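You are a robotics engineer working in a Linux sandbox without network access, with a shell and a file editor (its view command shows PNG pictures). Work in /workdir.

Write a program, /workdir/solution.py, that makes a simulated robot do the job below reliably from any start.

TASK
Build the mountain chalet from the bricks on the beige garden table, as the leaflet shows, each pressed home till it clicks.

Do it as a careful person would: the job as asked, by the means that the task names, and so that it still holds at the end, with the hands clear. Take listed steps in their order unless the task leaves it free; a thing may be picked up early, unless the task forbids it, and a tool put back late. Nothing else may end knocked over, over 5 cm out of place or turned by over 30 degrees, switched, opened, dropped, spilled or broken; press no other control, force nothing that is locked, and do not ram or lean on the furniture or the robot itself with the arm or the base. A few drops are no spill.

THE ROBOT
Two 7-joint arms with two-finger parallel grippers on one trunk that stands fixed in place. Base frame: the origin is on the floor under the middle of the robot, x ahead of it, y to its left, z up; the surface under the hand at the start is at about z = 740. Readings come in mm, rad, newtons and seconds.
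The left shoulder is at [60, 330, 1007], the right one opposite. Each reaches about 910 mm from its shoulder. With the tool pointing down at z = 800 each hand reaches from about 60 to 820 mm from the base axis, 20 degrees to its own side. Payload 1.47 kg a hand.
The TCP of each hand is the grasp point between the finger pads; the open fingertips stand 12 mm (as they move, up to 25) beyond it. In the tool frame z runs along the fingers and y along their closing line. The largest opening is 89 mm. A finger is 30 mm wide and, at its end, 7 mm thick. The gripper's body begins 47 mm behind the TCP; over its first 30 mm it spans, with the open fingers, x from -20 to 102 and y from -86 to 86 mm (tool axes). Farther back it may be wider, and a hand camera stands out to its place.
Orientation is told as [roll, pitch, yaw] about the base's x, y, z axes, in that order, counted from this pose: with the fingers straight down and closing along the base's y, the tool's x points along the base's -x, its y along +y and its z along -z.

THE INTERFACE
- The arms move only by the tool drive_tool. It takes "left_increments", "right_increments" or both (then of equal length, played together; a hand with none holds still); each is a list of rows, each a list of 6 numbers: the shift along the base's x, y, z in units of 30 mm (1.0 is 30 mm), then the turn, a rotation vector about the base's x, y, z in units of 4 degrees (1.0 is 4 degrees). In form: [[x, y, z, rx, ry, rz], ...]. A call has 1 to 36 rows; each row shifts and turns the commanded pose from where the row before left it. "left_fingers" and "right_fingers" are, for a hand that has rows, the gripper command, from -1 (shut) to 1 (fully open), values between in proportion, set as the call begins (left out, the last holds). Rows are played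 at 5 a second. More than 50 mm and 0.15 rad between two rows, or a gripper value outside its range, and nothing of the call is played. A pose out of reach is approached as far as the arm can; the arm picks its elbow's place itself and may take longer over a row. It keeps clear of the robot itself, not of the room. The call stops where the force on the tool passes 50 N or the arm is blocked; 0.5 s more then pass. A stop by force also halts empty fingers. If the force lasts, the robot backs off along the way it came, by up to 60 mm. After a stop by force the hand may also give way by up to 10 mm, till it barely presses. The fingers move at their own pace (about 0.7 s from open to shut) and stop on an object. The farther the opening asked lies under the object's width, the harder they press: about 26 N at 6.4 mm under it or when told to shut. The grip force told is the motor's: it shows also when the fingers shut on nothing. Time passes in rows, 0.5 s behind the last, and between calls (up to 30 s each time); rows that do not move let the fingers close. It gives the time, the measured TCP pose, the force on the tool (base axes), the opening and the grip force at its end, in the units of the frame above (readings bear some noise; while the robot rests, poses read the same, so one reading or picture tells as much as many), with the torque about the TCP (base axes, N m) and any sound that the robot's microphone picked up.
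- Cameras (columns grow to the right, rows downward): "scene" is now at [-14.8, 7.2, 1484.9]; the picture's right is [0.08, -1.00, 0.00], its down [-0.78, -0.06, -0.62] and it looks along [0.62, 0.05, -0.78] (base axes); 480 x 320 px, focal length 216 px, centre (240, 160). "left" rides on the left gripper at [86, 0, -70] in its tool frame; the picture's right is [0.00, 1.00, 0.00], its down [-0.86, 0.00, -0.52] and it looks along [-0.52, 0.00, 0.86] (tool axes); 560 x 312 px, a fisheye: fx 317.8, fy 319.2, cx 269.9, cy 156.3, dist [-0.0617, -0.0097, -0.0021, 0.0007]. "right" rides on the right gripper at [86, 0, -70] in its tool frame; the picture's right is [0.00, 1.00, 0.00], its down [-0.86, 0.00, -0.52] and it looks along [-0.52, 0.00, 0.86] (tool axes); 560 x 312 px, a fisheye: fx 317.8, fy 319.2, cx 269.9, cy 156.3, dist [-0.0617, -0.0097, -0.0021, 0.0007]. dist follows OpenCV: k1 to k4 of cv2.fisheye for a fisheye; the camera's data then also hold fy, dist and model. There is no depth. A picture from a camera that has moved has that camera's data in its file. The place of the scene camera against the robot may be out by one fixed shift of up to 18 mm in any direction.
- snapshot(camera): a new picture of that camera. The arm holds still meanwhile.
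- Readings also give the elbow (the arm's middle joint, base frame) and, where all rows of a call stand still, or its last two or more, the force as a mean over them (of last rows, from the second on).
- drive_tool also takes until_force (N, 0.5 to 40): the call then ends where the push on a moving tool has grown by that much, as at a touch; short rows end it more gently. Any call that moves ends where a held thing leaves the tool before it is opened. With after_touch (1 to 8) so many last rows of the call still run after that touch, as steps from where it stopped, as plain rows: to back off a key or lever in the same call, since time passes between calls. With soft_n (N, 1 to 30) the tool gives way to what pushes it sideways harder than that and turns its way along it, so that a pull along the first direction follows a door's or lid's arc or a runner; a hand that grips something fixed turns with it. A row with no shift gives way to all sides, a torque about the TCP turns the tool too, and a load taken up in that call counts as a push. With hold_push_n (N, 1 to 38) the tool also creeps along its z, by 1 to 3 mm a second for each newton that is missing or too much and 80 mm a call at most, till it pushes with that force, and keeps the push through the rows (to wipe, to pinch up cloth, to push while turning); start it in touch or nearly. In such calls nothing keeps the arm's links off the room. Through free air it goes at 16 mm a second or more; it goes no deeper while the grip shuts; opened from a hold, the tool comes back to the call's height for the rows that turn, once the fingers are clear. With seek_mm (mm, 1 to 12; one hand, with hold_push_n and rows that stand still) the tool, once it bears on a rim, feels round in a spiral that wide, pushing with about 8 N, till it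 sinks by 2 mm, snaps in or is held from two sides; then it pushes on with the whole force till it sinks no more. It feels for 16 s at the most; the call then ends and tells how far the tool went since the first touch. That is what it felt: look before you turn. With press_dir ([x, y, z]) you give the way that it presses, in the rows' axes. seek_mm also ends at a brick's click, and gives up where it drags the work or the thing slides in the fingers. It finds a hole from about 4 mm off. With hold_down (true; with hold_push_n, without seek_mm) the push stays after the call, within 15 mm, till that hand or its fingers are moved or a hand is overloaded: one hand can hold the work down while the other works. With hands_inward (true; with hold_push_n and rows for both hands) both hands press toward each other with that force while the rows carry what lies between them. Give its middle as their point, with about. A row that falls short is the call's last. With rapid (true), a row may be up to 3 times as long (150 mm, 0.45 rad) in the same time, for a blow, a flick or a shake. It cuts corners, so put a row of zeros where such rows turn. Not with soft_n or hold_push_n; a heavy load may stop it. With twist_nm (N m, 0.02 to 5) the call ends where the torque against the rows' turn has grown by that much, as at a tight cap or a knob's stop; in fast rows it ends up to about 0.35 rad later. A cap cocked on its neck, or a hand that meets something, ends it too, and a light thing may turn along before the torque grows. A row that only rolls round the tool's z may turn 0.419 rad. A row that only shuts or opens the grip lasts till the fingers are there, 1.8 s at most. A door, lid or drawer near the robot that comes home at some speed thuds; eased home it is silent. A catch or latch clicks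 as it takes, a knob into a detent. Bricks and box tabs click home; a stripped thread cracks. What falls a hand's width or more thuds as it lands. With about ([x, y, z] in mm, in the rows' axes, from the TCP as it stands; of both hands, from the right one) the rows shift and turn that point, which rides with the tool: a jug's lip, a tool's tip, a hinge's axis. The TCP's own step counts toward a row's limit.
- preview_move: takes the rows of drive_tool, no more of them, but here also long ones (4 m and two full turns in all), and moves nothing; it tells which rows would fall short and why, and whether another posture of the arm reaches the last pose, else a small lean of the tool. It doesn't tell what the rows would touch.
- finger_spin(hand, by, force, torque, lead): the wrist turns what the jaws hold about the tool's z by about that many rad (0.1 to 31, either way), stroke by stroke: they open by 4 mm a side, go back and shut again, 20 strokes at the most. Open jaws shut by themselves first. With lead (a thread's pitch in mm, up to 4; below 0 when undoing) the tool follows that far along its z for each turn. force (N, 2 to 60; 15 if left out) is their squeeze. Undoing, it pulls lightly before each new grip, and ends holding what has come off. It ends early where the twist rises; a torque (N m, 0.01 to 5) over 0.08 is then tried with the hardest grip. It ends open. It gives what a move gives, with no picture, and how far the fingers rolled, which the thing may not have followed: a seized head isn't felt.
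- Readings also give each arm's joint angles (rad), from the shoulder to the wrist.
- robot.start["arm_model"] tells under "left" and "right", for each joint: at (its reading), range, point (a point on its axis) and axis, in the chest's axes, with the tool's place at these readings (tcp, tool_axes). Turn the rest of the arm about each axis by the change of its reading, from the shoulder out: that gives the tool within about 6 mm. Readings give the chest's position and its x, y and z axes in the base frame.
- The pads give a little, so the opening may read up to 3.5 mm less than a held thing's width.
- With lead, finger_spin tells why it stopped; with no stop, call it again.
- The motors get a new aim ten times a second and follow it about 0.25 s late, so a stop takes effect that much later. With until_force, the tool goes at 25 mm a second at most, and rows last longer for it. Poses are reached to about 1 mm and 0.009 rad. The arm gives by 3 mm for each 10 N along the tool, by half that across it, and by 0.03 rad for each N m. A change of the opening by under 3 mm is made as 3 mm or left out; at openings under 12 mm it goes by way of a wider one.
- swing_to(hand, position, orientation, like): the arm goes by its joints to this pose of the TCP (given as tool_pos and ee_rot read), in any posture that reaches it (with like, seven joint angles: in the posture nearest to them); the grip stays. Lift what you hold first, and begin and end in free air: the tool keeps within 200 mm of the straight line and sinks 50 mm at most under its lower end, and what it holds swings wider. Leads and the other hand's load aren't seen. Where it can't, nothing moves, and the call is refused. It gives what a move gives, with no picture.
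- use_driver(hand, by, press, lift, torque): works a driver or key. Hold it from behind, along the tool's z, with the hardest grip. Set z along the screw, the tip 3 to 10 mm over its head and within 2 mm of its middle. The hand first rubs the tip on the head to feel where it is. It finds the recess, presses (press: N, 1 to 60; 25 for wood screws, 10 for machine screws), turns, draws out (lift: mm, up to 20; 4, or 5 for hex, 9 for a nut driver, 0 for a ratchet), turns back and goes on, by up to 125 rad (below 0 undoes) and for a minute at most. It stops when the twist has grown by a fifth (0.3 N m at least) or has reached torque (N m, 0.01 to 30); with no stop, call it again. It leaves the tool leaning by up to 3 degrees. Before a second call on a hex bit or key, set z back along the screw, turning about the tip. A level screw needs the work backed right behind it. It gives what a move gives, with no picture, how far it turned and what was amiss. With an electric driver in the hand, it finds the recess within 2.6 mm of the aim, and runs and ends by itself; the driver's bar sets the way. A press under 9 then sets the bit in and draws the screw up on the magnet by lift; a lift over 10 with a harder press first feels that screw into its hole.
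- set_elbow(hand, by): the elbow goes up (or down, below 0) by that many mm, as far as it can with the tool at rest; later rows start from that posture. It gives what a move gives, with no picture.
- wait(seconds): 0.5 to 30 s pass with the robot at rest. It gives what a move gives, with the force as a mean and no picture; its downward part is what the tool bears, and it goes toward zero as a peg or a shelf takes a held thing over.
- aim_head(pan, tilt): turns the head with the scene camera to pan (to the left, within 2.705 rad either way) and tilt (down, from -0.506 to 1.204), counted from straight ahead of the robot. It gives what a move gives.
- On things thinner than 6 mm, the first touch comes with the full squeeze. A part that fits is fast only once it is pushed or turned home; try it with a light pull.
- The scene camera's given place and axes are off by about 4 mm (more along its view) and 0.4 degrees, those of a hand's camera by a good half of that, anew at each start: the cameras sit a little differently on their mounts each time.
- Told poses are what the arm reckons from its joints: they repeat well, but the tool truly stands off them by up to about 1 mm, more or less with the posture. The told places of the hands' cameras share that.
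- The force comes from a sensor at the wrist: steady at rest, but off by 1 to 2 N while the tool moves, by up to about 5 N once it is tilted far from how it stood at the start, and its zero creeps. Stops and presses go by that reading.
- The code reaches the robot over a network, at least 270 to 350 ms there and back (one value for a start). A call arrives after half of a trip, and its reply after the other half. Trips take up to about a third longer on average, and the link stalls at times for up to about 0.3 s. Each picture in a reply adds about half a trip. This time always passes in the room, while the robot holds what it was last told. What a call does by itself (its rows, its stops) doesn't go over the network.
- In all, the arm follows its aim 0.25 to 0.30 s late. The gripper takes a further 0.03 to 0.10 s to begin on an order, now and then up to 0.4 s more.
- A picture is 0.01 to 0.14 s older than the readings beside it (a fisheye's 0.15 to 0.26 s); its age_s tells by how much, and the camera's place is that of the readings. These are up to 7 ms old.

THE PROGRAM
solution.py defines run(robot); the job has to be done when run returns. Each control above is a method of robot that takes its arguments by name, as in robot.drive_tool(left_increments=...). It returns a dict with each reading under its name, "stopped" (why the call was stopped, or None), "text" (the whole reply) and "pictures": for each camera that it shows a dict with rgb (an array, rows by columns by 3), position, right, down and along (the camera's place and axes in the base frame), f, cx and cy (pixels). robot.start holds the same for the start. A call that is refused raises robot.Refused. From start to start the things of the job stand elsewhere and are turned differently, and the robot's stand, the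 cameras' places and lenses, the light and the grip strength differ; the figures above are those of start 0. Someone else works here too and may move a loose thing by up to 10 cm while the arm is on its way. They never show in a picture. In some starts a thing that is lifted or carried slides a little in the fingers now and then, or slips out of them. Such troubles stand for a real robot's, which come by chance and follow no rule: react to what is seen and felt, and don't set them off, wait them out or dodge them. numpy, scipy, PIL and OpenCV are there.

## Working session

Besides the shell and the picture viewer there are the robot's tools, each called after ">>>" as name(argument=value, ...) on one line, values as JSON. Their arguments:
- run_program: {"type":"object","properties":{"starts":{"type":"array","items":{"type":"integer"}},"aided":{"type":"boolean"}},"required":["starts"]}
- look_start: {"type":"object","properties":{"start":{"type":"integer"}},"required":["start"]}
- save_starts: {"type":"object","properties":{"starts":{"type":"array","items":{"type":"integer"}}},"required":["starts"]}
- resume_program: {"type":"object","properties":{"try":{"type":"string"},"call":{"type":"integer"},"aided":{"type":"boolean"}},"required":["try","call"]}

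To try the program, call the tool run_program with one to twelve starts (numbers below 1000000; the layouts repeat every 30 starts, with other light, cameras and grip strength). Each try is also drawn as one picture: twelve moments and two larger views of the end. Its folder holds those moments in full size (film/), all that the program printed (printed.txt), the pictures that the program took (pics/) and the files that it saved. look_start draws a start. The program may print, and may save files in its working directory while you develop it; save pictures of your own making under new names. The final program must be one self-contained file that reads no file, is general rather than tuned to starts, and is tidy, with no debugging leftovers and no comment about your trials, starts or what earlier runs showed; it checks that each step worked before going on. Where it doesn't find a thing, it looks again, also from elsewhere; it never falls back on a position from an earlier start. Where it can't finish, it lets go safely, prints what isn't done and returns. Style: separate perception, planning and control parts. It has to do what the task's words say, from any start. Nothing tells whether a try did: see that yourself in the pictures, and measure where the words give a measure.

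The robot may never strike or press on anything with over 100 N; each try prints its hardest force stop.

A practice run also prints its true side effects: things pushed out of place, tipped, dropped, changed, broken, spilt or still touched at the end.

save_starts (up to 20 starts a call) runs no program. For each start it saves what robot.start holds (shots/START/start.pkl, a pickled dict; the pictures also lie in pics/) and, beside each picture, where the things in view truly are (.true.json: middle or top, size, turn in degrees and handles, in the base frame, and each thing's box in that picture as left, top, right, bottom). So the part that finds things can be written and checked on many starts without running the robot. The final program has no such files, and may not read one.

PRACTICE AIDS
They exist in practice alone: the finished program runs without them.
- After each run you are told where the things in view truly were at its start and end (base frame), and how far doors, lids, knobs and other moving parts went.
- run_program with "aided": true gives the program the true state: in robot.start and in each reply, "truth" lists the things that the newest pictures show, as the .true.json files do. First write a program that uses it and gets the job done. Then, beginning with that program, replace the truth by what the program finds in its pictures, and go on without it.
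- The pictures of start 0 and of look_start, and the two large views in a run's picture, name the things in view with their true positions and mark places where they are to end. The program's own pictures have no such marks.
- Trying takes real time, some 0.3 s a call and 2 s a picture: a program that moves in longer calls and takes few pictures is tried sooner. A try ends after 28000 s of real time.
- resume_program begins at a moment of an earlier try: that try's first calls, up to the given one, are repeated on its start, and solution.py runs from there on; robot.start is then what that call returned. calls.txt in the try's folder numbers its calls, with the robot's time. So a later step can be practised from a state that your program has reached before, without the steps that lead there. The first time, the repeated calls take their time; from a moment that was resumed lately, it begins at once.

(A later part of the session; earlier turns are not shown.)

```bash
cd /workdir && cat src/e_plan.py
```

```text
# ---------------------------------------------------------------------------------------------
# Planning
# ---------------------------------------------------------------------------------------------

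SIDES = {"left": 1, "right": -1}
SHOULDERS = {side: np.array([60.0, 330.0 * sign, 1007.0]) for side, sign in SIDES.items()}
TOOL_LENGTH = 247.0
WRIST_OFFSET = 76.0
LONGEST_STRETCH = 637.0
WIDEST_TWIST = 160.0
FULL_OPENING = 88.8
FINGERTIP_HEIGHT = 7.0
CARRY_HEIGHT = 34.0
HOVER_HEIGHT = 32.0
RELEASE_ROOM = 10.0


def tool_pose(position, heading, lean=0.0):
    """A hand whose camera looks along the heading; leaning raises the camera's side."""
    return Pose(np.array(position, float), turn(z=heading) @ turn(y=lean) @ FINGERS_DOWN)


PARKED = {side: tool_pose((300, 480 * sign, 1000), 85 * sign) for side, sign in SIDES.items()}
PARKED_POSTURE = np.radians([-15, -40, -12, 145, -9, 75, -115])
SURVEY = [(side, tool_pose((x, y * sign, 1030), heading * sign, -14))
          for side, sign in SIDES.items() for x, y, heading in ((410, 110, 0), (390, 370, 35))]


def heading_of(tool):
    return bearing(tool.axes[:, 1]) - 90


def twist_of(side, tool):
    """How far the last joint is turned, about: zero when the camera looks back at the shoulder."""
    return wrap(heading_of(tool) - bearing(tool.origin - SHOULDERS[side]) - 180)


def twisted(side, position, twist, lean=0.0):
    return tool_pose(position, twist + bearing(position - SHOULDERS[side]) + 180, lean)


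def stretch_of(side, tool):
    """The distance from the shoulder to the wrist."""
    flange = tool.origin - TOOL_LENGTH * tool.axes[:, 2] - SHOULDERS[side]
    along = flange @ tool.axes[:, 2]
    return np.hypot(along, np.sqrt(max(flange @ flange - along ** 2, 0)) - WRIST_OFFSET)


def reaches(side, tool, spare=0.0):
    steep = tool.axes[2, 2] < -np.cos(np.radians(20))
    return (SIDES[side] * tool.origin[1] > -280 and stretch_of(side, tool) < LONGEST_STRETCH - spare
            and abs(twist_of(side, tool)) < (WIDEST_TWIST if steep else 85) - spare / 2)


def drawn_in(side, tool, distance):
    return tool.shifted(-distance * direction(bearing(tool.origin - SHOULDERS[side])))


def within_reach(side, tool):
    while stretch_of(side, tool) > LONGEST_STRETCH + 3:
        tool = drawn_in(side, tool, 4)
    return tool


def backed(tool, distance):
    return tool.shifted(-distance * tool.axes[:, 2])


def between(side, start, end, shares):
    """Poses on the straight way from start to end; the hand turns the way its last joint can."""
    twists = [twist_of(side, tool) for tool in (start, end)]
    tilts = [Pose(tool.origin, turn(z=-heading_of(tool)) @ tool.axes @ FINGERS_DOWN).rotation
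             for tool in (start, end)]
    for share in shares:
        origin, twist, tilt = ((1 - share) * a + share * b for a, b in ((start.origin, end.origin), twists, tilts))
        yield Pose(origin, twisted(side, origin, twist).axes @ FINGERS_DOWN @ turn(*tilt) @ FINGERS_DOWN)


def turning(side, start, end):
    """The angle that the hand turns through on the way from start to end, at most."""
    poses = list(between(side, start, end, np.linspace(0, 1, 5)))
    return 4 * max(np.linalg.norm((a.inverse() @ b).rotation) for a, b in zip(poses, poses[1:]))


class Hand:
    """Boxes, in the tool's frame, that hold the gripper at some opening and the brick in it."""

    def __init__(self, opening, held=None):
        tip, pad = fingertip_reach(opening), opening / 2
        boxes = [((-20, -pad - 42, -77), (20, pad + 42, tip - 50)),
                 ((20, -35, -110), (102, 35, -47)),
                 ((-42, -pad - 42, -150), (42, pad + 42, -70)),
                 ((-52, -52, -300), (52, 52, -150))]
        for x, inner, outer, top, bottom in ((15, pad, pad + 7, tip - 18, tip),
                                             (16, pad, pad + 13, tip - 38, tip - 18),
                                             (19, pad - 3, pad + 30, tip - 55, tip - 32)):
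            boxes += [((-x, inner, top), (x, outer, bottom)), ((-x, -outer, top), (x, -inner, bottom))]
        if held:
            boxes.append((held.hull.min(0), held.hull.max(0)))
        low, high = np.array(boxes, float).transpose(1, 0, 2)
        self.middles, self.halves = (low + high) / 2, (high - low) / 2

    def distances(self, points):
        outside = np.maximum(abs(points[:, None] - self.middles) - self.halves, 0)
        return np.sqrt((outside ** 2).sum(-1).min(1))

    def height(self, tool):
        """How far its lowest point lies above the table."""
        return (tool.outward(self.middles)[:, 2] - self.halves @ abs(tool.axes[2])).min() - TABLE_Z


class Obstacles:
    """Parts that the hand has to keep clear of; the leaflet's place is known less well."""
    FAR = 25.0

    def __init__(self, parts):
        self.parts = list(parts)
        self.skins = [part.pose.outward(part.kind.shape.skin) for part in self.parts]
        self.middles = np.array([skin.mean(0) for skin in self.skins])
        self.radii = np.array([np.linalg.norm(skin - skin.mean(0), axis=1).max() for skin in self.skins])

    def gaps(self, hand, tool):
        gaps = np.full(len(self.parts), self.FAR)
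        for index in np.flatnonzero(hand.distances(tool.inward(self.middles)) < self.radii + self.FAR):
            points = tool.inward(self.skins[index])
            points = points[(abs(points[:, :2]) < 135).all(1)]
            doubt = 7.0 if self.parts[index].kind is LEAFLET else 0.0
            gaps[index] = hand.distances(points).min(initial=self.FAR + doubt) - doubt
        return gaps

    def gap(self, hand, tool):
        return self.gaps(hand, tool).min()


def plan_route(side, start, goal, hand, obstacles):
    """Waypoints to the goal that keep clear of the obstacles and pass above any loose brick."""
    margin = min(12.0, obstacles.gap(hand, start) - 1, obstacles.gap(hand, goal) - 1)
    rises = [max(0.0, CARRY_HEIGHT - hand.height(tool)) for tool in (start, goal)]
    heights = [tool.origin[2] + rise for tool, rise in zip((start, goal), rises)]

    def clear(first, last, floor):
        count = int(max(np.linalg.norm(last.origin - first.origin) / 10, turning(side, first, last) / 5)) + 2
        return all(obstacles.gap(hand, tool) >= margin and hand.height(tool) > floor
                   for tool in between(side, first, last, np.linspace(0, 1, count)))

    detours = sorted(itertools.product((-np.inf, 0, 30, 60, 100, 150), (0, 50, 100, 170)),
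                     key=lambda detour: max(detour[0], -10) + 0.8 * detour[1])
    for rise, retreat in detours:
        crossing = [within_reach(side, tool.shifted((max(height, max(heights) + rise) - tool.origin[2]) * UP))
                    for tool, height in zip((start, goal), heights)]
        if retreat:
            crossing[1:1] = [drawn_in(side, tool, min(retreat, flat_distance(tool.origin, SHOULDERS[side]) - 300))
                             for tool in crossing]
        route = [start, *crossing, goal]
        floors = [-np.inf, *[CARRY_HEIGHT - 6] * (len(crossing) - 1), -np.inf]
        if all(map(clear, route, route[1:], floors)):
            return route[1:]
    return None


@dataclass(frozen=True, eq=False)
class Grip:
    """A way to take a brick: the hand's pose, its opening before and after, and the brick in it."""
    side: str
    tool: Pose
    opening: float
    width: float
    held: Part
    slop: float = 0.0

    @property
    def square(self):
        """Whether the brick sits level and in the middle, with the fingertips clear of the studs below."""
        pose = self.held.pose
        clearance = pose.origin[2] - fingertip_reach(self.width)
        return pose.tilt > 176 and abs(pose.origin[0]) < 5.5 and STUD_HEIGHT + 0.5 < clearance < 14


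@dataclass(frozen=True, eq=False)
class Move:
    """A brick's way from the table to its seat or, with no seat, to a better place on the table."""
    brick: Part
    grip: Grip
    release: Pose
    seat: Part = None


def symmetries(kind):
    return [Pose.flat(0, 0, 0, yaw) for yaw in np.arange(0, 360, kind.symmetry)]


def width_along(kind, axis):
    return float(np.ptp(kind.shape.corners @ axis))


class Planner:
    """Chooses the next move from what the world shows now."""
    LEANS = (0, 12, 24, 34, 42, 50)

    def __init__(self, world):
        self.world = world
        self.failures = []
        self.leaflet = world.table.leaflet
        self.only_leaflet = Obstacles([self.leaflet])

    def obstacles(self, without=None, structure=None):
        loose = [brick for brick in self.world.loose if brick is not without]
        return Obstacles([self.leaflet, *(structure or self.world.structure), *loose])

    def can_go(self, side, tool, spare=0.0):
        return reaches(side, tool, spare) and not any(
            side == other and flat_distance(tool.origin, pose.origin) < 15 and tool.near(pose, 90, 8)
            for other, pose in self.failures)

    def seatings(self, seat, site=None, spare=0.0):
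        """The hands that can fill a seat, with the tool's pose in the brick's frame; the best first.

        The fingers hold the brick a little to its outer side, clear of its neighbour.
        """
        place = (site or self.world.site) @ seat.pose
        outward = seat.pose.axes[0] * np.sign(seat.pose.origin[0])
        width = width_along(seat.kind, (0, 1, 0))
        hand = Hand(width + RELEASE_ROOM)
        options = []
        for side, heading in itertools.product(SIDES, range(0, 360, min(180, seat.kind.symmetry))):
            local = tool_pose((FINGERTIP_HEIGHT + fingertip_reach(width)) * UP + 1.5 * outward, heading)
            tool = place @ local
            if (all(self.can_go(side, backed(tool, height), spare) for height in (0, HOVER_HEIGHT))
                    and self.only_leaflet.gap(hand, tool) > 3 + spare):
                cost = (max(abs(twist_of(side, tool)) - 120, 0) / 20 + max(stretch_of(side, tool) - 580, 0) / 25
                        - direction(heading) @ outward)
                options.append((cost, side, local))
        return [option[1:] for option in sorted(options, key=lambda option: option[0])]

    def workable(self, seats, site=None, spare=0.0):
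        return all(self.seatings(seat, site, spare) for seat in seats)

    def next_move(self, seat, favourite=None):
        """The move that brings a brick of the seat's kind to it, or nearer; None if there is none."""
        def rank(brick):
            favoured = favourite and flat_distance(brick.middle, favourite.middle) < 25
            return 0 if favoured else flat_distance(brick.middle, self.world.site.origin)

        bricks = sorted((brick for brick in self.world.loose if brick.kind is seat.kind), key=rank)
        ways = (self._direct, self._staged, self._unblocked, lambda *task: self._staged(*task, awkward=True))
        move = next(filter(None, (way(brick, seat) for way in ways for brick in bricks)), None)
        return move and move.seat and self._rescue(move) or move

    def _clear_grip(self, side, tool, aligned, brick, obstacles, slop=0.0, gap=2.0):
        """The grip at this pose with the widest opening that fits between the obstacles, if any."""
        if not (self.can_go(side, tool) and reaches(side, backed(tool, 30), -3)):
            return None
        held = brick.within(aligned.inverse())
        width = float(np.ptp(held.pose.outward(brick.kind.shape.corners)[:, 1]))
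        for room in (14, 8):
            opening = width + room + 0.5 * abs(slop)
            hand = Hand(opening)
            if hand.height(tool) > 1 and all(obstacles.gap(hand, backed(tool, back)) > gap for back in (0, 25)):
                return Grip(side, tool, opening, width, held, slop)
        return None

    def _direct(self, brick, seat, seatings=None, obstacles=None, gap=2.0):
        if not brick.upright:
            return None
        obstacles = obstacles or self.obstacles(without=brick)
        for side, local in seatings or self.seatings(seat):
            poses = [brick.pose @ symmetry for symmetry in symmetries(brick.kind)]
            for pose in sorted(poses, key=lambda pose: abs(twist_of(side, pose @ local))):
                grip = self._clear_grip(side, pose @ local, pose @ local, Part(brick.kind, pose), obstacles, gap=gap)
                if grip:
                    return Move(brick, grip, self.world.site @ seat.pose @ local, seat)
        return None

    def grips(self, brick, obstacles, awkward=False):
        """All ways to take a brick off the table, the surest first."""
        options = []
        for axis, lean, slop, flip, side in itertools.product((1, 0), self.LEANS, (0, -10, 10, -20, 20), (0, 180), SIDES):
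            by_lip = brick.kind is SLOPE and axis == 0
            if by_lip and not awkward:
                continue
            heading = bearing(brick.pose.axes[:, axis]) - 90 + flip
            sine = np.sin(np.radians(lean))
            tip = brick.middle - 11 * sine * direction(heading)
            tip[2] = TABLE_Z + (2 + 15 * sine if by_lip else max(FINGERTIP_HEIGHT, 3 + 15 * sine))
            aligned = backed(tool_pose(tip, heading, lean), fingertip_reach(width_along(brick.kind, np.eye(3)[axis])))
            pivot = Pose.flat(*brick.middle)
            tool = pivot @ Pose.flat(0, 0, 0, slop) @ pivot.inverse() @ aligned
            if reaches(side, tool):
                cost = lean / 10 + abs(slop) / 5 + 0.3 * (axis == 0) + 10 * by_lip + stretch_of(side, tool) / 500
                options.append((cost, side, tool, aligned, slop))
        for _, side, tool, aligned, slop in sorted(options, key=lambda option: option[0]):
            grip = self._clear_grip(side, tool, aligned, brick, obstacles, slop)
            if grip:
                yield grip

    def _spots(self, brick, keep_out=()):
        """Free places on the table, those on the way from the brick to the site first."""
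        spots = grid(np.arange(380, 800, 20), np.arange(-600, 601, 20), [TABLE_Z])
        others = [*(other.middle for other in self.world.loose if other is not brick), *keep_out]
        room = np.linalg.norm(spots[:, None, :2] - np.reshape(others, (-1, 3))[:, :2], axis=-1).min(1, initial=200)
        from_site = np.linalg.norm(spots - self.world.site.origin, axis=1)
        cost = np.linalg.norm(spots - brick.middle, axis=1) + from_site + 12 * np.maximum(90 - room, 0)
        free = (room > 62) & (from_site > 125) & (self.world.table.margin(spots) > 55)
        return spots[free][np.argsort(cost[free])]

    def set_down(self, brick, grips, seat, keep_out=()):
        """A move with one of the grips to a place from which the brick can go straight to the seat."""
        seatings = self.seatings(seat)
        house = [part.within(self.world.site) for part in (BARE_PLATE, *CHALET)]
        now, later = self.obstacles(without=brick), self.obstacles(without=brick, structure=house)
        spots = self._spots(brick, keep_out)
        for grip in itertools.islice(grips, 6):
            hand = Hand(grip.opening, grip.held)
            resting = Pose.flat(*brick.middle[:2], TABLE_Z).inverse() @ grip.tool
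            yaws = sorted(range(-180, 180, 20), key=abs)
            for spot, yaw in itertools.product(spots, yaws):
                tool = Pose.flat(*spot, yaw) @ resting
                laid = grip.held.within(tool)
                if (self.can_go(grip.side, tool, 10)
                        and any(reaches(side, laid.pose @ symmetry @ local, 24)
                                for side, local in seatings for symmetry in symmetries(brick.kind))
                        and now.gap(hand, tool) > 8 and self._direct(laid, seat, seatings, later, gap=9)):
                    return Move(brick, grip, tool)
        return None

    def _staged(self, brick, seat, awkward=False):
        return self.set_down(brick, self.grips(brick, self.obstacles(without=brick), awkward), seat)

    def clear_away(self, brick, keep_out=()):
        """A move that takes a brick out of the way, to where it will be handy later."""
        seats = [seat for seat in CHALET if seat.kind is brick.kind and seat not in self.world.built]
        return seats and self.set_down(brick, self.grips(brick, self.obstacles(without=brick)), seats[0], keep_out)

    def _unblocked(self, brick, seat):
        fixed = Obstacles([self.leaflet, *self.world.structure])
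        around = self.obstacles(without=brick)
        for grip in itertools.islice(self.grips(brick, fixed), 4):
            gaps = around.gaps(Hand(grip.opening), grip.tool)
            for other in itertools.compress(around.parts, gaps < 4):
                move = other.kind in LOOSE_KINDS and other in self.world.loose and self.clear_away(other, [brick.middle])
                if move:
                    return move
        return None

    def _rescue(self, move):
        """A move that takes away a loose brick which the house would shut in once the seat is filled."""
        grown_house = Obstacles([self.leaflet, *self.world.structure, move.seat.within(self.world.site)])
        for brick in self.world.loose:
            if (brick is not move.brick and flat_distance(brick.middle, self.world.site.origin) < 190
                    and not any(grip.slop == 0 for grip in self.grips(brick, grown_house))):
                rescue = self.clear_away(brick)
                if rescue:
                    return rescue
        return None

    def better_site(self, seats):
        """The nearest place for the plate at which all these seats can be filled with ease."""
        site, table = self.world.site, self.world.table
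        shifts = level_shifts(140, 10)
        for shift in shifts[np.argsort(np.linalg.norm(shifts, axis=1))]:
            moved = site.shifted(shift)
            corners = moved.outward(PLATE.shape.corners)
            if (shift[0] <= 0 and table.margin(corners).min() > 40 and self.workable(seats[::-1], moved, 9)
                    and LEAFLET.shape.distance(self.leaflet.pose.inward(corners)).min() > 10):
                return moved
        return None

    def put_away(self, grip, tool):
        """Where a hand can stand the brick that it holds on the table, near to where it is."""
        obstacles, hand = self.obstacles(), Hand(grip.opening, grip.held)
        brick = grip.held.within(tool)
        for spot, yaw in itertools.product(self._spots(brick), sorted(range(-180, 180, 30), key=abs)):
            release = Pose.flat(*spot, brick.pose.yaw + yaw) @ grip.held.pose.inverse()
            if self.can_go(grip.side, release, 20) and obstacles.gap(hand, release) > 10:
                return release
        return None

    def press_hold(self, seat, heading):
        """The pose of shut fingers on the studs of a brick that is home, turned least from the heading."""
        place = self.world.site @ seat.pose
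        top = place.outward(seat.kind.shape.studs.mean(0) * (0.5, 1, 1)) + (STUD_HEIGHT + fingertip_reach(0)) * UP
        return tool_pose(top, place.yaw + 90 * round((heading - place.yaw) / 90))

    def drag_hold(self, shift):
        """A hand and its pose with shut fingers on the site, from which it can draw the site along."""
        hand, site = Hand(0.0), self.world.site
        spots = [(x, y, PLATE_HEIGHT) for x in range(-48, 49, 16) for y in range(-32, 33, 16)]
        spots += [seat.pose.outward(seat.kind.shape.studs.mean(0)) for seat in self.world.built[:3]]
        spots = site.outward(spots) + (STUD_HEIGHT + fingertip_reach(0)) * UP
        obstacles = Obstacles([self.leaflet, *self.world.structure])
        ahead = site.origin + 30 * unit(shift)
        for spot in sorted(spots, key=lambda spot: flat_distance(spot, ahead)):
            for side, twist in itertools.product(sorted(SIDES, key=lambda side: -SIDES[side] * spot[1]),
                                                 (-120, 120, -80, 80, -40, 40, 0)):
                tool = twisted(side, spot, twist)
                if (all(self.can_go(side, pose, 2) for pose in (backed(tool, 20), tool.shifted(shift)))
                        and obstacles.gap(hand, backed(tool, 6)) > 5):
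                    return side, tool
        return None

    def in_the_way(self, target):
        """The loose bricks that the plate would meet on its way to the target."""
        site = self.world.site
        poses = [site.shifted(share * (target.origin - site.origin)) for share in (0.25, 0.5, 0.75, 1)]
        return [brick for brick in self.world.loose
                if any(PLATE.shape.distance(pose.inward(brick.hull)).min() < 6 for pose in poses)]

    def lookouts(self, spot):
        """Hands and poses to search from: first near the spot, then all over the table."""
        near = [(spot, twist, 150) for twist in (-140, 100)]
        far = [(np.array([x, y]), twist, 170) for twist in (-150, 110) for y in range(-500, 501, 200) for x in (520, 740)]
        for number, (place, twist, height) in enumerate(near + far):
            if number == len(near):
                yield from SURVEY
            side = "left" if place[1] > 0 else "right"
            tool = self.viewpoint(side, place, SIDES[side] * twist, height)
            if tool:
                yield side, tool

    def viewpoint(self, side, spot, twist, height, ahead=20.0):
        """A pose from which the hand's camera sees the spot, as near over it as the arm can go."""
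        obstacles, hand = self.obstacles(), Hand(FULL_OPENING)
        over = twisted(side, np.array([*spot[:2], TABLE_Z + height]), twist)
        over = over.shifted(ahead * direction(heading_of(over)))
        for distance in range(0, 300, 10):
            tool = drawn_in(side, over, distance)
            if self.can_go(side, tool) and obstacles.gap(hand, tool) > 15:
                return tool
        return None
```

```bash
cd /workdir && cat src/f_control.py src/g_job.py
```

```text
# ---------------------------------------------------------------------------------------------
# Control
# ---------------------------------------------------------------------------------------------

STILL = np.zeros(6)
LEVEL = np.array([1.0, 1.0, 0.0])


class Trouble(Exception):
    """A step did not go as planned: the job has to look again and plan anew."""


class Arm:
    """Moves one arm. Each move is counted from the measured pose, so that errors do not add up."""
    ROW_UNITS = np.repeat([30.0, 4.0], 3)
    MOST_ROWS = 36
    TURN_PER_ROW = 7.0
    FAST, SLOW = 38.0, 9.0
    SAG_OUTWARD = 0.25

    def __init__(self, robot, side):
        self.robot, self.side, self.reading = robot, side, robot.start
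        self.heard_click = False

    def _read(self, name):
        return np.array(self.reading[f"{self.side}_{name}"], float)

    @property
    def tool(self):
        return Pose(self._read("tool_pos"), Rotation.from_euler("xyz", self._read("ee_rot")).as_matrix() @ FINGERS_DOWN)

    @property
    def opening(self):
        return float(self._read("opening"))

    @property
    def lift(self):
        """The upward force on the tool."""
        return self._read("ft_force")[2]

    def _drive(self, steps, opening=None, **options):
        """Plays the steps as rows; gives the reason if the robot stopped them."""
        rows = (np.array(steps) / self.ROW_UNITS).tolist()
        if opening is not None:
            options[f"{self.side}_fingers"] = float(np.clip(2 * opening / FULL_OPENING - 1, -1, 1))
        for first in range(0, len(rows), self.MOST_ROWS):
            options[f"{self.side}_increments"] = rows[first:first + self.MOST_ROWS]
            self.reading = self.robot.drive_tool(**options)
            self.heard_click |= "heard: click" in self.reading["text"]
            if self.reading["stopped"]:
                break
        return self.reading["stopped"]

    def _steps(self, start, end, pace):
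        """Steps of about pace mm from one pose to another, with a soft start and end."""
        size = max(np.linalg.norm(end.origin - start.origin) / pace, turning(self.side, start, end) / self.TURN_PER_ROW)
        lengths = [0, 0.5, *[1.0] * int(size), 0.5] if size > 0.3 else [0, 1]
        poses = list(between(self.side, start, end, np.cumsum(lengths) / sum(lengths)))
        return [a.step_to(b) for a, b in zip(poses, poses[1:])]

    def follow(self, route, opening=None, pace=FAST, **options):
        """Goes through the poses of the route and checks that it has come to the last."""
        steps = []
        for start, end in zip([self.tool, *route], route):
            if not start.near(end, 0.1, 0.1):
                steps += [*self._steps(start, end, pace), STILL]
        stopped = self._drive([*steps, STILL], opening, **options)
        if stopped or not self.tool.near(route[-1], 6, 3):
            raise Trouble(f"the {self.side} arm did not get there: {stopped or 'out of reach'}")

    def swing_to(self, goal, posture):
        """Goes to the goal by its joints, into the posture from which it reaches the whole table."""
        if self.tool.near(goal, 10, 10) and abs(self._read("joint angles") - posture).max() < 0.6:
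            return
        angles = Rotation.from_matrix(goal.axes @ FINGERS_DOWN).as_euler("xyz")
        try:
            self.reading = self.robot.swing_to(hand=self.side, position=goal.origin.tolist(),
                                               orientation=angles.tolist(), like=posture.tolist())
        except self.robot.Refused:
            self.follow([goal])

    def set_fingers(self, opening):
        self._drive([STILL] * 3, opening)

    def settle(self, goal):
        """Takes up the small error that a move leaves."""
        for gain in (1.0, 0.7, 0.7, 0.7):
            error = self.tool.step_to(goal)
            if np.hypot(*error[:2]) < 0.35 and abs(error[2]) < 0.8 and self.tool.near(goal, 1, 0.6):
                break
            self._drive([gain * error, STILL])

    def touch(self, goal, force):
        """Goes straight toward the goal till it feels the force; gives how far it fell short."""
        self._drive(self._steps(self.tool, goal, 5.0), until_force=force)
        return float(np.linalg.norm(self.tool.origin - goal.origin))

    def shift(self, shift):
        self._drive([*self._steps(self.tool, self.tool.shifted(shift), self.SLOW), STILL])

    def press(self, lowest, gates):
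        """Pushes down toward the lowest point, step by step, till something clicks; then unloads.

        A gate is a force and a depth: if by that force the tool has not sunk so deep since the
        first touch, it gives up. The arm sags outward under load, so each step also draws it in.
        """
        start, idle, ordered = self.tool.origin, self.lift, np.zeros(3)
        inward = -direction(bearing(start - SHOULDERS[self.side]))
        self.heard_click, touch = False, None
        while not self.heard_click and self.tool.origin[2] > lowest[2] and ordered[2] > -60:
            height, load = self.tool.origin[2], self.lift - idle
            touch = (touch or (height, load)) if load > 1.5 else None
            if touch and any(load - touch[1] > force and touch[0] - height < depth for force, depth in gates):
                break
            step = 0.7 * LEVEL * (lowest - self.tool.origin)
            step += 3.5 * (self.SAG_OUTWARD * inward - UP) if touch else -1.6 * UP
            if self._drive([np.append(step, np.zeros(3)), STILL]):
                return self.heard_click
            ordered += step
        self._drive([np.append(self.tool.origin - start - ordered, np.zeros(3)) / 2] * 2 + [STILL])
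        return self.heard_click

    def drag(self, shift, force):
        """Bears down on what the fingertips touch and draws it along."""
        sideways = self._steps(self.tool, self.tool.shifted(shift), 4.0)
        down = np.array([0, 0, -force / 1.4, 0, 0, 0])
        stopped = self._drive([down / 2, down / 2, STILL, *sideways, STILL, -down, STILL])
        if stopped:
            raise Trouble(f"the plate would not slide: {stopped}")


# ---------------------------------------------------------------------------------------------
# The job
# ---------------------------------------------------------------------------------------------


class Impossible(Exception):
    """The job cannot be finished."""


class Builder:
    """Builds the chalet seat by seat, and looks again before and after each step."""
    STEPS_PER_SEAT = 30
    LOOK_DISTANCE = 80.0
    LAST_LOOK_HEIGHT = 7.0
    SEATED = 1.5
    TAPS = ((0, 0), (-0.7, 0), (0.7, 0), (0, -0.7), (0, 0.7), (-1.4, 0), (1.4, 0))

    def __init__(self, robot):
        self.robot = robot
        self.arms = {side: Arm(robot, side) for side in SIDES}
        self.cameras = {side: HandCamera(robot.start["pictures"][side], arm.tool) for side, arm in self.arms.items()}
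        self.arm = None
        self.grip = None
        self.view = None
        self.world = None
        self.planner = None
        self.wanted = None
        self.unsure = False

    # Looking

    def snapshot(self, camera):
        return self.robot.snapshot(camera=camera)["pictures"][camera]

    def look(self):
        self.view = self.cameras[self.arm.side].view(self.snapshot(self.arm.side), self.arm.opening)
        return self.view

    def survey(self):
        """Looks over the whole table, and learns how the hands' cameras sit from the plate."""
        for arm in self.arms.values():
            arm.swing_to(PARKED[arm.side], PARKED_POSTURE)
        scene = self.snapshot("scene")
        pictures = []
        for side, tool in SURVEY:
            self.use(side).follow([tool], FULL_OPENING)
            pictures.append((self.cameras[side], self.snapshot(side)))
        views = [camera.view(picture, FULL_OPENING) for camera, picture in pictures]
        for (camera, _), view in zip(pictures[::-1], views[::-1]):
            camera.table_colour = view.table_colour
        self.world = World(Table([View(scene, Lens(scene), camera_pose(scene)), *views]))
        self.planner = Planner(self.world)
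        for view in views:
            self.world.observe(view)
        for side in reversed(SIDES):
            self.calibrate(side)
        site, self.world.sightings = self.world.site, []
        for camera, picture in pictures:
            self.world.observe(camera.view(picture, FULL_OPENING))
        self.world.place_site(site)

    def calibrate(self, side):
        camera, tools, sights = self.cameras[side], [], []
        for twist in (-135, -70, 70, 135, 100, 0, -100):
            if self.world.site_lost:
                self.search(lambda: not self.world.site_lost)
            former = self.world.site
            tool = self.planner.viewpoint(side, former.origin, SIDES[side] * twist, 95)
            if not (tool and self.try_travel(side, tool, FULL_OPENING)):
                continue
            pose = self.world.locate_site(self.look(), height_doubt=4.0)
            if not self.world.site.near(former, 14, 3):
                tools, sights = [], []
            if pose:
                tools.append(self.view.tool)
                sights.append(self.view.camera.inverse() @ pose)
            else:
                self.world.observe(self.view)
            if len(sights) == 4:
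                break
        if sights:
            camera.mount = calibrate_mount(tools, sights, camera.mount, self.world.site)
            self.world.place_site(tools[-1] @ camera.mount @ sights[-1])

    def search(self, found, missing="the base plate"):
        """Looks from one place after another till something is found."""
        spot = self.wanted.middle if self.wanted else self.arm.tool.origin
        for side, tool in self.planner.lookouts(spot):
            if self.try_travel(side, tool, FULL_OPENING):
                self.world.observe(self.look())
                if found():
                    return
        raise Impossible(f"{missing} is nowhere to be seen or reached")

    # Moving

    def park(self, arm):
        goal = PARKED[arm.side]
        route = self.planner and plan_route(arm.side, arm.tool, goal, Hand(arm.opening), self.planner.obstacles())
        try:
            arm.follow(route or [within_reach(arm.side, arm.tool.shifted((goal.origin - arm.tool.origin) * UP))])
        except Trouble as trouble:
            print(trouble)
            arm.shift(np.clip(goal.origin - arm.tool.origin, 0, 150) * UP)
        arm.swing_to(goal, PARKED_POSTURE)

    def use(self, side):
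        """Gives the arm of this side, with the other one out of its way."""
        if self.arm and self.arm.side != side:
            self.park(self.arm)
        self.arm = self.arms[side]
        return self.arm

    def travel(self, side, goal, opening=None):
        arm = self.use(side)
        hand = Hand(max(arm.opening, opening or 0), self.grip and self.grip.held)
        route = plan_route(side, arm.tool, goal, hand, self.planner.obstacles())
        try:
            if not route:
                raise Trouble("there is no free way")
            self.view = None
            arm.follow(route, opening)
        except Trouble:
            self.check_grip()
            self.planner.failures.append((side, goal))
            raise
        self.check_grip()

    def try_travel(self, side, goal, opening):
        try:
            self.travel(side, goal, opening)
        except Trouble as trouble:
            print(trouble)
            return False
        return True

    def withdraw(self, distance=HOVER_HEIGHT):
        self.view = None
        self.arm.shift(within_reach(self.arm.side, backed(self.arm.tool, distance)).origin - self.arm.tool.origin)

    def look_at(self, spot, height):
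        """Looks at a spot from above, with the hand in use if it can get there."""
        twist = np.clip(twist_of(self.arm.side, self.arm.tool), -140, 140)
        tool = self.planner.viewpoint(self.arm.side, spot, twist, height)
        if tool:
            self.try_travel(self.arm.side, tool, FULL_OPENING)
        return self.look()

    # Handling bricks

    def check_grip(self):
        if self.grip and self.arm.opening < self.grip.width - 5:
            self.wanted, self.grip = self.grip.held.within(self.arm.tool), None
            raise Trouble("the brick has slipped out of the fingers")

    def pick(self, move):
        grip = move.grip
        self.travel(grip.side, within_reach(grip.side, backed(grip.tool, 32)), grip.opening)
        self.world.forget(move.brick)
        if self.arm.touch(grip.tool, 6.0) > 4:
            raise Trouble("the fingers met something before they were round the brick")
        self.arm.set_fingers(0.0)
        if abs(self.arm.opening - grip.width) > 3 + 0.6 * abs(grip.slop):
            raise Trouble("the fingers did not shut on the brick")
        self.grip = grip

    def let_go(self, opening):
        self.grip = None
        self.arm.set_fingers(opening)

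    def set_down(self, release):
        grip = self.grip
        self.travel(grip.side, within_reach(grip.side, release.shifted(18 * UP)))
        self.arm.touch(release.shifted(-3 * UP), 3.5)
        self.check_grip()
        self.wanted = grip.held.within(release)
        self.world.expect(self.wanted)
        self.let_go(grip.opening)
        self.withdraw()

    def put_away(self):
        release = self.planner.put_away(self.grip, self.arm.tool)
        if not release:
            raise Impossible("there is no room to lay down the brick in the hand")
        self.set_down(release)

    def measure(self, seat):
        """Looks at the brick in the hand and at the site; gives the tool's pose with the brick home."""
        view = self.look()
        kind = self.grip.held.kind
        pose, support = fit_held(view, kind, self.grip.held.pose, self.world.structure)
        if support < HELD_SUPPORT:
            raise Trouble("the brick in the hand cannot be made out")
        self.grip = replace(self.grip, held=Part(kind, pose))
        if not self.grip.square:
            raise Trouble("the brick has slid in the fingers")
        site = self.world.locate_site(view, self.grip.held.within(view.tool))
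        if not site:
            self.world.site_lost = True
            raise Trouble("the plate is not where it was")
        home = self.world.site.shifted((site.origin[2] - TABLE_Z) * UP) @ seat.pose @ pose.inverse()
        return self.arm.tool.nudged(view.tool.step_to(home))

    def align(self, seat, home):
        """Brings the brick to just above the studs of its seat, coming in clear of its neighbour."""
        side = self.arm.side
        for _ in range(5):
            aside = 3.5 * np.sign(seat.pose.origin[0]) * self.world.site.axes[:, 0]
            self.travel(side, home.shifted(aside + HOVER_HEIGHT * UP))
            former, home = home, self.measure(seat)
            if not self.planner.can_go(side, home):
                break
            if home.near(former, 15, 10):
                above = home.shifted(self.LAST_LOOK_HEIGHT * UP)
                self.arm.follow([home.shifted(aside + (HOVER_HEIGHT - 3) * UP), above.shifted(aside), above], pace=Arm.SLOW)
                self.check_grip()
                former, home = home, self.measure(seat)
                if home.near(former, 5, 4):
                    return home
        raise Trouble("the brick cannot be brought over its seat")

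    def press_on(self, seat, home):
        """Presses the brick in the hand onto its seat; tells whether it has clicked.

        Studs that have found their holes give a little under a light push, and go home under a
        firm one. Else it gives up early, before the brick slides in the fingers.
        """
        studs = studs_under(seat)
        self.arm.settle(home.shifted((STUD_HEIGHT + 1.2) * UP))
        return self.arm.press(home.origin - 2 * UP, [(1.3 * studs, 0.22), (3.0 * studs, 2.0), (4.0 * studs, np.inf)])

    def has_caught(self):
        """Lifts the brick a little to see whether the plate comes along; if so, sets both down again."""
        start = self.arm.tool
        self.arm.shift(6 * UP)
        view = self.look()
        if not self.world.site_hangs(view, self.grip.held.within(view.tool), self.arm.tool.origin[2] - start.origin[2]):
            return False
        self.arm.touch(start.shifted(-2 * UP), 3.0)
        return True

    def press_from_above(self, seat):
        """Presses with shut fingers on the studs of a brick that has caught but is not home."""
        home = self.planner.press_hold(seat, heading_of(self.arm.tool))
        self.travel(self.arm.side, home.shifted(12 * UP), 0.0)
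        self.arm.settle(home.shifted(5.5 * UP))
        clicked = self.arm.press(home.origin - 3 * UP, [(36, np.inf)])
        self.withdraw(15)
        return clicked

    def confirm(self, seat, clicked):
        """Looks whether the brick that was let go is home on its seat, and presses it till it is."""
        standoff = self.world.standoff(self.look(), seat)
        for presses in range(3):
            if standoff is None or presses:
                view = self.look_at(seat.within(self.world.site).middle, seat.middle[2] + 65 + 15 * presses)
                standoff = self.world.standoff(view, seat)
            home = clicked if standoff is None else standoff < self.SEATED and (clicked or presses == 2)
            if home:
                return self.world.built.append(seat)
            if standoff is not None and presses < 2:
                clicked |= self.press_from_above(seat)
        self.wanted = seat.within(self.world.site)
        raise Trouble("the brick is not home on its seat")

    def fill(self, seat, home):
        home = self.align(seat, home)
        for offset in self.TAPS:
            clicked = self.press_on(seat, home.shifted(home.axes[:, :2] @ offset))
            if clicked or self.has_caught():
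                self.let_go(self.grip.width + RELEASE_ROOM)
                self.withdraw()
                return self.confirm(seat, clicked)
            self.check_grip()
            home = self.measure(seat)
        raise Trouble("the brick does not catch on the studs")

    def carry_out(self, move):
        """Does the move if its brick has just been seen from near by; else it has that look first."""
        sighting, grip = self.world.sighting_of(move.brick), move.grip
        self.wanted = move.brick
        if not (sighting.view and sighting.view is self.view and self.arm.side == grip.side and sighting.doubt < 330):
            self.travel(grip.side, within_reach(grip.side, backed(grip.tool, self.LOOK_DISTANCE)), FULL_OPENING)
            self.world.observe(self.look())
            return
        self.pick(move)
        if move.seat:
            self.fill(move.seat, move.release)
            self.wanted = None
        else:
            self.set_down(move.release)

    def draw_site_nearer(self, target):
        site = self.world.site
        for brick in self.planner.in_the_way(target):
            move = self.planner.clear_away(brick, np.linspace(site.origin, target.origin, 4))
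            if move:
                return self.carry_out(move)
        shift = target.origin - site.origin
        shift = 1.25 * shift * min(1, 50 / np.linalg.norm(shift))
        hold = self.planner.drag_hold(shift)
        if not hold:
            raise Impossible("the base plate is out of reach")
        side, tool = hold
        self.travel(side, backed(tool, 20), 0.0)
        if self.arm.touch(backed(tool, -3), 2.5) < 7:
            self.arm.drag(shift, 5.0)
        self.withdraw(15)
        self.world.site_lost = not self.world.locate_site(self.look_at(target.origin, 120))
        self.world.observe(self.view)

    def advance(self):
        """Takes the next step toward filling the next seat."""
        world, planner = self.world, self.planner
        seats = CHALET[len(world.built):]
        if self.grip:
            return self.put_away()
        if self.unsure:
            self.unsure = False
            return world.observe(self.look_at(self.wanted.middle if self.wanted else self.arm.tool.origin, 150))
        if world.site_lost:
            return self.search(lambda: not world.site_lost)
        if not (planner.workable(seats, spare=4) or world.built and planner.workable(seats[:1])):
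            target = planner.better_site(seats)
            if target:
                return self.draw_site_nearer(target)
        move = planner.next_move(seats[0], self.wanted)
        if move:
            return self.carry_out(move)
        return self.search(lambda: planner.next_move(seats[0]), f"a {seats[0].kind.name}")

    def back_off(self):
        """Gets the hand clear of whatever it has met; the next steps empty it and look again."""
        if not self.grip:
            self.arm.set_fingers(min(self.arm.opening + RELEASE_ROOM, FULL_OPENING))
        self.withdraw()
        self.unsure = True

    def build(self):
        self.survey()
        for seat in CHALET:
            for _ in range(self.STEPS_PER_SEAT):
                try:
                    self.advance()
                except Trouble as trouble:
                    print(f"{seat.kind.name}: {trouble}")
                    self.back_off()
                if seat in self.world.built:
                    break
            else:
                raise Impossible(f"the next {seat.kind.name} could not be set in")

    def leave(self):
        """Lets go of what the hand still holds, as low as it can, and takes the hand away."""
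        if self.grip:
            self.arm.touch(self.arm.tool.shifted((TABLE_Z - self.arm.tool.origin[2]) * UP), 3.5)
            self.let_go(self.grip.opening)
            self.withdraw()
        if self.arm:
            self.park(self.arm)


def run(robot):
    builder = Builder(robot)
    try:
        builder.build()
        print("The chalet is built.")
    except (Impossible, Trouble, robot.Refused) as reason:
        left = len(CHALET) - len(builder.world.built if builder.world else ())
        print(f"Not done: {left} bricks are not set in, since {reason}.")
    builder.leave()
```

```bash
cd /workdir && cat dev/debug.py && cat dev/util2.py && for r in 104 107 109; do echo "##### $r"; grep -n "PRINT" runs/016_start$r/log.txt | head -12; done
```

```text
# ---- dev only: logging wrappers ----
import time as _time, pickle as _pickle, traceback as _tb
np.set_printoptions(precision=2, suppress=True, linewidth=200)
_LOG = open("log.txt", "w"); _PICS = []; _B = [None]; _T0 = _time.time(); _STAT = {}
def _log(*a):
    print(*a, file=_LOG); _LOG.flush()
_print = print
def print(*a, **k):
    if "file" not in k: _log("PRINT", *a)
    _print(*a, **k)
def _ps(p): return "None" if p is None else f"{p.origin.round(1)} y{p.yaw:.1f}"
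def _ts(side, p): return f"{side[0]} {p.origin.round(1)} h{heading_of(p):.0f} tw{twist_of(side,p):.0f} ln{180-p.tilt:.0f} st{stretch_of(side,p):.0f}"
def _wrap(owner, name, after=None, before=None):
    f = owner[name] if isinstance(owner, dict) else getattr(owner, name)
    def g(*a, **k):
        if before: before(*a, **k)
        t = _time.process_time(); r = f(*a, **k); dt = _time.process_time() - t
        _STAT[name] = _STAT.get(name, 0) + dt
        if after: after(r, dt, *a, **k)
        return r
    if isinstance(owner, dict): owner[name] = g
    else: setattr(owner, name, g)
def _drv(r, dt, s, steps, opening=None, **k):
    R = s.reading; st = np.sum(steps, 0); _STAT["calls"] = _STAT.get("calls", 0) + 1
    extra = [l for l in R["text"].split("\n") if any(w in l for w in ("heard", "short", "stopped", "left the"))]
    _log(f"    t{R['t']:.0f} n{len(steps)} d{st[:3].round(1)} -> {_ts(s.side, s.tool)} F{np.array(R[s.side+'_ft_force'])} op{s.opening} q{np.degrees(R[s.side+'_joint angles'])[[0,1,2,6]].round().astype(int).tolist()}", k.get("until_force", ""), extra or "")
_wrap(Arm, "_drive", _drv)
_wrap(Arm, "swing_to", lambda r, dt, s, g, p: _log(f"    t{s.reading['t']:.0f} swing {_ts(s.side, s.tool)} q{np.degrees(s.reading[s.side+'_joint angles']).round()} real {_time.time()-_T0:.0f}", s.reading.get("stopped")))
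_TR = [None, []]
def _snapshot(s, camera):
    o = s.robot.snapshot(camera=camera); _TR[0] = o.get("truth"); return o["pictures"][camera]
Builder.snapshot = _snapshot
def _snap(r, dt, s, cam):
    arm = s.arms.get(cam)
    _PICS.append(dict({k: v for k, v in r.items()}, truth=_TR[0], hand=cam, opening=arm and arm.opening, mount=arm and (s.cameras[cam].mount.origin, s.cameras[cam].mount.axes), built=len(s.world.built) if s.world else 0,
                      site=s.world and s.world.site and (s.world.site.origin, s.world.site.yaw), held=s.grip and (s.grip.held.kind.name, s.grip.held.pose.origin, s.grip.held.pose.axes)))
    news = [t for t in _TR[0] or [] if not any(t["name"] == u["name"] and np.linalg.norm(np.subtract(t["centre"], u["centre"])) < 6 for u in _TR[1])]
    _TR[1] += news
    _log(f"  PIC {len(_PICS)-1} {cam}", *([f"TRUE {t['name'].replace('two-by-three ','')} {t['centre']} y{t['yaw']} tilt{t['tilt']};" for t in news] if len(_PICS) > 5 else []))
_wrap(Builder, "snapshot", _snap)
_wrap(SiteFinder, "track", lambda r, dt, s, g: _log(f"  track {_ps(r.pose)} tilt{r.pose.tilt:.2f} sup{r.support:.2f} agr{r.agreement:.2f} shown{r.shown:.2f} moved{g.step_to(r.pose)[[0,1,2,5]]} {dt:.1f}s"))
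_wrap(SiteFinder, "search", lambda r, dt, s: _log(f"  search {_ps(r.pose)} sup{r.support:.2f} agr{r.agreement:.2f} shown{r.shown:.2f} {dt:.1f}s" if r else "  search none"))
_wrap(globals(), "fit_held", lambda r, dt, v, k, e, b=(): _log(f"  held d{e.step_to(r[0])} sup{r[1]:.2f} {dt:.1f}s"))
_wrap(globals(), "calibrate_mount", lambda r, dt, t, s, m, site: _log(f"  calib n{len(t)} {m.step_to(r)}", np.array([site.step_to(a @ r @ b)[[0,1,2,5]] for a, b in zip(t, s)]).round(1).tolist()))
_wrap(globals(), "plan_route", lambda r, dt, side, a, b, *x: _log(f"  route {_ts(side,b)} n{r and len(r)} {dt:.1f}s"))
_wrap(World, "observe", lambda r, dt, s, v, *a: _log(f"  observe {dt:.1f}s n{len(s.sightings)} lost{s.site_lost} new:", [f"{q.part.kind.name.split()[0]}{q.part.pose.origin[:2].round().astype(int).tolist()}{'' if q.part.upright else 'T'} m{q.merit:.2f} d{q.doubt:.0f}" for q in s.sightings if q.view is v]))
def _mv(r, dt, s, seat, *a):
    if r: _log(f"MOVE {r.brick.kind.name} {_ps(r.brick.pose)} grip {_ts(r.grip.side, r.grip.tool)} op{r.grip.opening:.0f} slop{r.grip.slop} -> {'seat %d' % CHALET.index(r.seat) if r.seat else 'stage'} {_ts(r.grip.side, r.release)} {dt:.1f}s")
    else: _log(f"MOVE none for {seat.kind.name} {dt:.1f}s", [f"{q.kind.name}{q.pose.origin[:2].round()}" for q in s.world.loose])
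_wrap(Planner, "next_move", _mv)
_wrap(Planner, "better_site", lambda r, dt, s, x: _log(f"BETTER {_ps(s.world.site)} -> {_ps(r)} {dt:.1f}s"))
def _meas(r, dt, s, seat):
    e = r.step_to(s.arm.tool); ax = s.world.site.axes
    _log(f"  MEAS seat{CHALET.index(seat)} err uvz{(e[:3] @ ax)} rot{e[3:] @ ax}")
_wrap(Builder, "measure", _meas)
_ROWS = []
_wrap(Arm, "_drive", lambda r, dt, s, *a, **k: _ROWS.append((s.tool, s.lift)))
def _prs(r, dt, s, lo, gates):
    _log(f"  PRESS click={r} z-lowest {s.tool.origin-lo}"); _STAT["press%s" % r] = _STAT.get("press%s" % r, 0) + 1
_wrap(Arm, "press", _prs, before=lambda *a: _ROWS.clear())
def _tap(r, dt, s, seat, home=None):
    rows = _ROWS[:-1]; i = next((k for k, q in enumerate(rows) if q[1] > 1.5), 0)
    top = home is None
    home = home or s.planner.press_hold(seat, heading_of(s.arm.tool))
    if not rows: return
    e = home.step_to(rows[i][0]); after = ""
    if r and not top and _EXTRA:
        v = s.look(); pose, sup = fit_held(v, s.grip.held.kind, s.grip.held.pose, s.world.structure); held = Part(s.grip.held.kind, pose).within(v.tool)
        f = s.world.site_finder(v, held).fit(s.world.site); d = (f.pose @ seat.pose).step_to(held.pose)
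        after = f"| bias {(d[:3] @ v.tool.axes).round(1)} slip {s.grip.held.pose.step_to(pose)[[0, 2]].round(1)} sup{sup:.2f}"
    _log(f"TAP s{CHALET.index(seat)} {s.arm.side[0]} {'top ' if top else ''}{'ok' if r else 'XX'} touch{(e[:3] @ home.axes)[:2].round(1)} rot{(e[3:] @ home.axes).round(1)}", " ".join(f"{t.origin[2]-home.origin[2]:.1f}@{f:.0f}" for t, f in rows[i:]), after)
_EXTRA = True
_wrap(Builder, "press_on", _tap); _wrap(Builder, "press_from_above", _tap)
_wrap(World, "standoff", lambda r, dt, s, v, seat: _log(f"  STANDOFF s{CHALET.index(seat)} {r and round(r, 1)}"))
_wrap(World, "site_hangs", lambda r, dt, s, v, h, rise: _log(f"  HANGS {r} rise{rise:.1f}"))
for _n in ("pick", "set_down", "fill", "press_from_above", "back_off", "put_away", "draw_site_nearer", "search", "calibrate"):
    _wrap(Builder, _n, before=lambda *a, _n=_n, **k: (_log("==", _n), _STAT.__setitem__("n_" + _n, _STAT.get("n_" + _n, 0) + 1)))
_wrap(Builder, "__init__", lambda r, dt, s, robot: _B.__setitem__(0, s))
_run = run
def run(robot):
    try: _run(robot)
    except Exception: print(_tb.format_exc()[-1500:])
    b = _B[0]
    _pickle.dump(dict(pics=_PICS, start={k: v for k, v in robot.start.items()}, leaflet=b.world and (b.world.table.leaflet.pose.origin, b.world.table.leaflet.pose.yaw)), open("data.pkl", "wb"))
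    print(f"built {len(b.world.built) if b.world else 0} pics {len(_PICS)} real {_time.time()-_T0:.0f}s cpu {_time.process_time():.0f}s", {k: v for k, v in _STAT.items() if isinstance(v, int)})
from util import *
def run_data(name): return pickle.load(open(f'/workdir/runs/{name}/data.pkl','rb'))
KINDS={k.name:k for k in LOOSE_KINDS}
def run_view(D,i):
    p=D['pics'][i]
    if p['hand']=='scene': return View(p,Lens(p),camera_pose(p))
    key=('cam',p['hand'])
    if key not in D:
        s=D['start'];h=p['hand'];tool=Pose(np.array(s[h+'_tool_pos']),Rotation.from_euler('xyz',s[h+'_ee_rot']).as_matrix()@FINGERS_DOWN)
        c=D[key]=HandCamera(s['pictures'][h],tool);c.table_colour=c.view(D['pics'][1 if h=='left' else 3],88.8).table_colour
    c=D[key];c.mount=Pose(*p['mount']);return c.view(p,p['opening'])
def run_world(D,i):
    if 'table' not in D: D['table']=Table([run_view(D,k) for k in range(5)])
    p=D['pics'][i];w=World(D['table']);w.built=list(CHALET[:p['built']])
    if p['site']: w.site=Pose.flat(*p['site'][0],p['site'][1]);w.site_lost=False
    return w
def held_of(p): return p['held'] and Part(KINDS[p['held'][0]],Pose(*p['held'][1:]))
def show(D,idx,cols=2,scale=1):
    ims=[]
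    for i in idx:
        im=np.ascontiguousarray(D['pics'][i]['rgb'][::-1,::-1,::-1] if D['pics'][i]['hand']!='scene' else D['pics'][i]['rgb'][...,::-1]);cv2.putText(im,str(i),(5,305),0,0.5,(0,255,255),1);ims.append(im)
    mont(ims,cols,'/workdir/v/m.png',scale)
if __name__=='__main__': show(run_data(sys.argv[1]),[int(a) for a in sys.argv[2].split(',')],int(sys.argv[3]) if len(sys.argv)>3 else 2,float(sys.argv[4]) if len(sys.argv)>4 else 1)
##### 104
645:PRINT red sloped brick: the brick has slipped out of the fingers
894:PRINT The chalet is built.
898:PRINT built 16 pics 103 real 3711s cpu 42s {'calls': 382, 'n_calibrate': 2, 'n_pick': 20, 'n_fill': 17, 'pressTrue': 16, 'n_set_down': 3, 'pressFalse': 4, 'n_press_from_above': 2, 'n_back_off': 1}
##### 107
231:PRINT blue brick: the brick has slipped out of the fingers
956:PRINT The chalet is built.
960:PRINT built 16 pics 104 real 4192s cpu 46s {'calls': 428, 'n_calibrate': 2, 'n_pick': 21, 'n_fill': 17, 'pressTrue': 15, 'n_search': 1, 'n_set_down': 4, 'n_back_off': 1, 'pressFalse': 5, 'n_press_from_above': 2}
##### 109
762:PRINT red sloped brick: the brick has slipped out of the fingers
804:PRINT red sloped brick: the brick has slipped out of the fingers
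843:PRINT red sloped brick: the brick in the hand cannot be made out
878:PRINT red sloped brick: the brick in the hand cannot be made out
908:PRINT red sloped brick: the brick in the hand cannot be made out
938:PRINT red sloped brick: the brick in the hand cannot be made out
963:PRINT red sloped brick: the brick in the hand cannot be made out
973:PRINT Not done: 2 bricks are not set in, since the next red sloped brick could not be set in.
977:PRINT built 14 pics 109 real 3727s cpu 51s {'calls': 396, 'n_calibrate': 2, 'n_pick': 24, 'n_fill': 20, 'pressTrue': 14, 'n_set_down': 9, 'pressFalse': 2, 'n_back_off': 7, 'n_put_away': 5}
```

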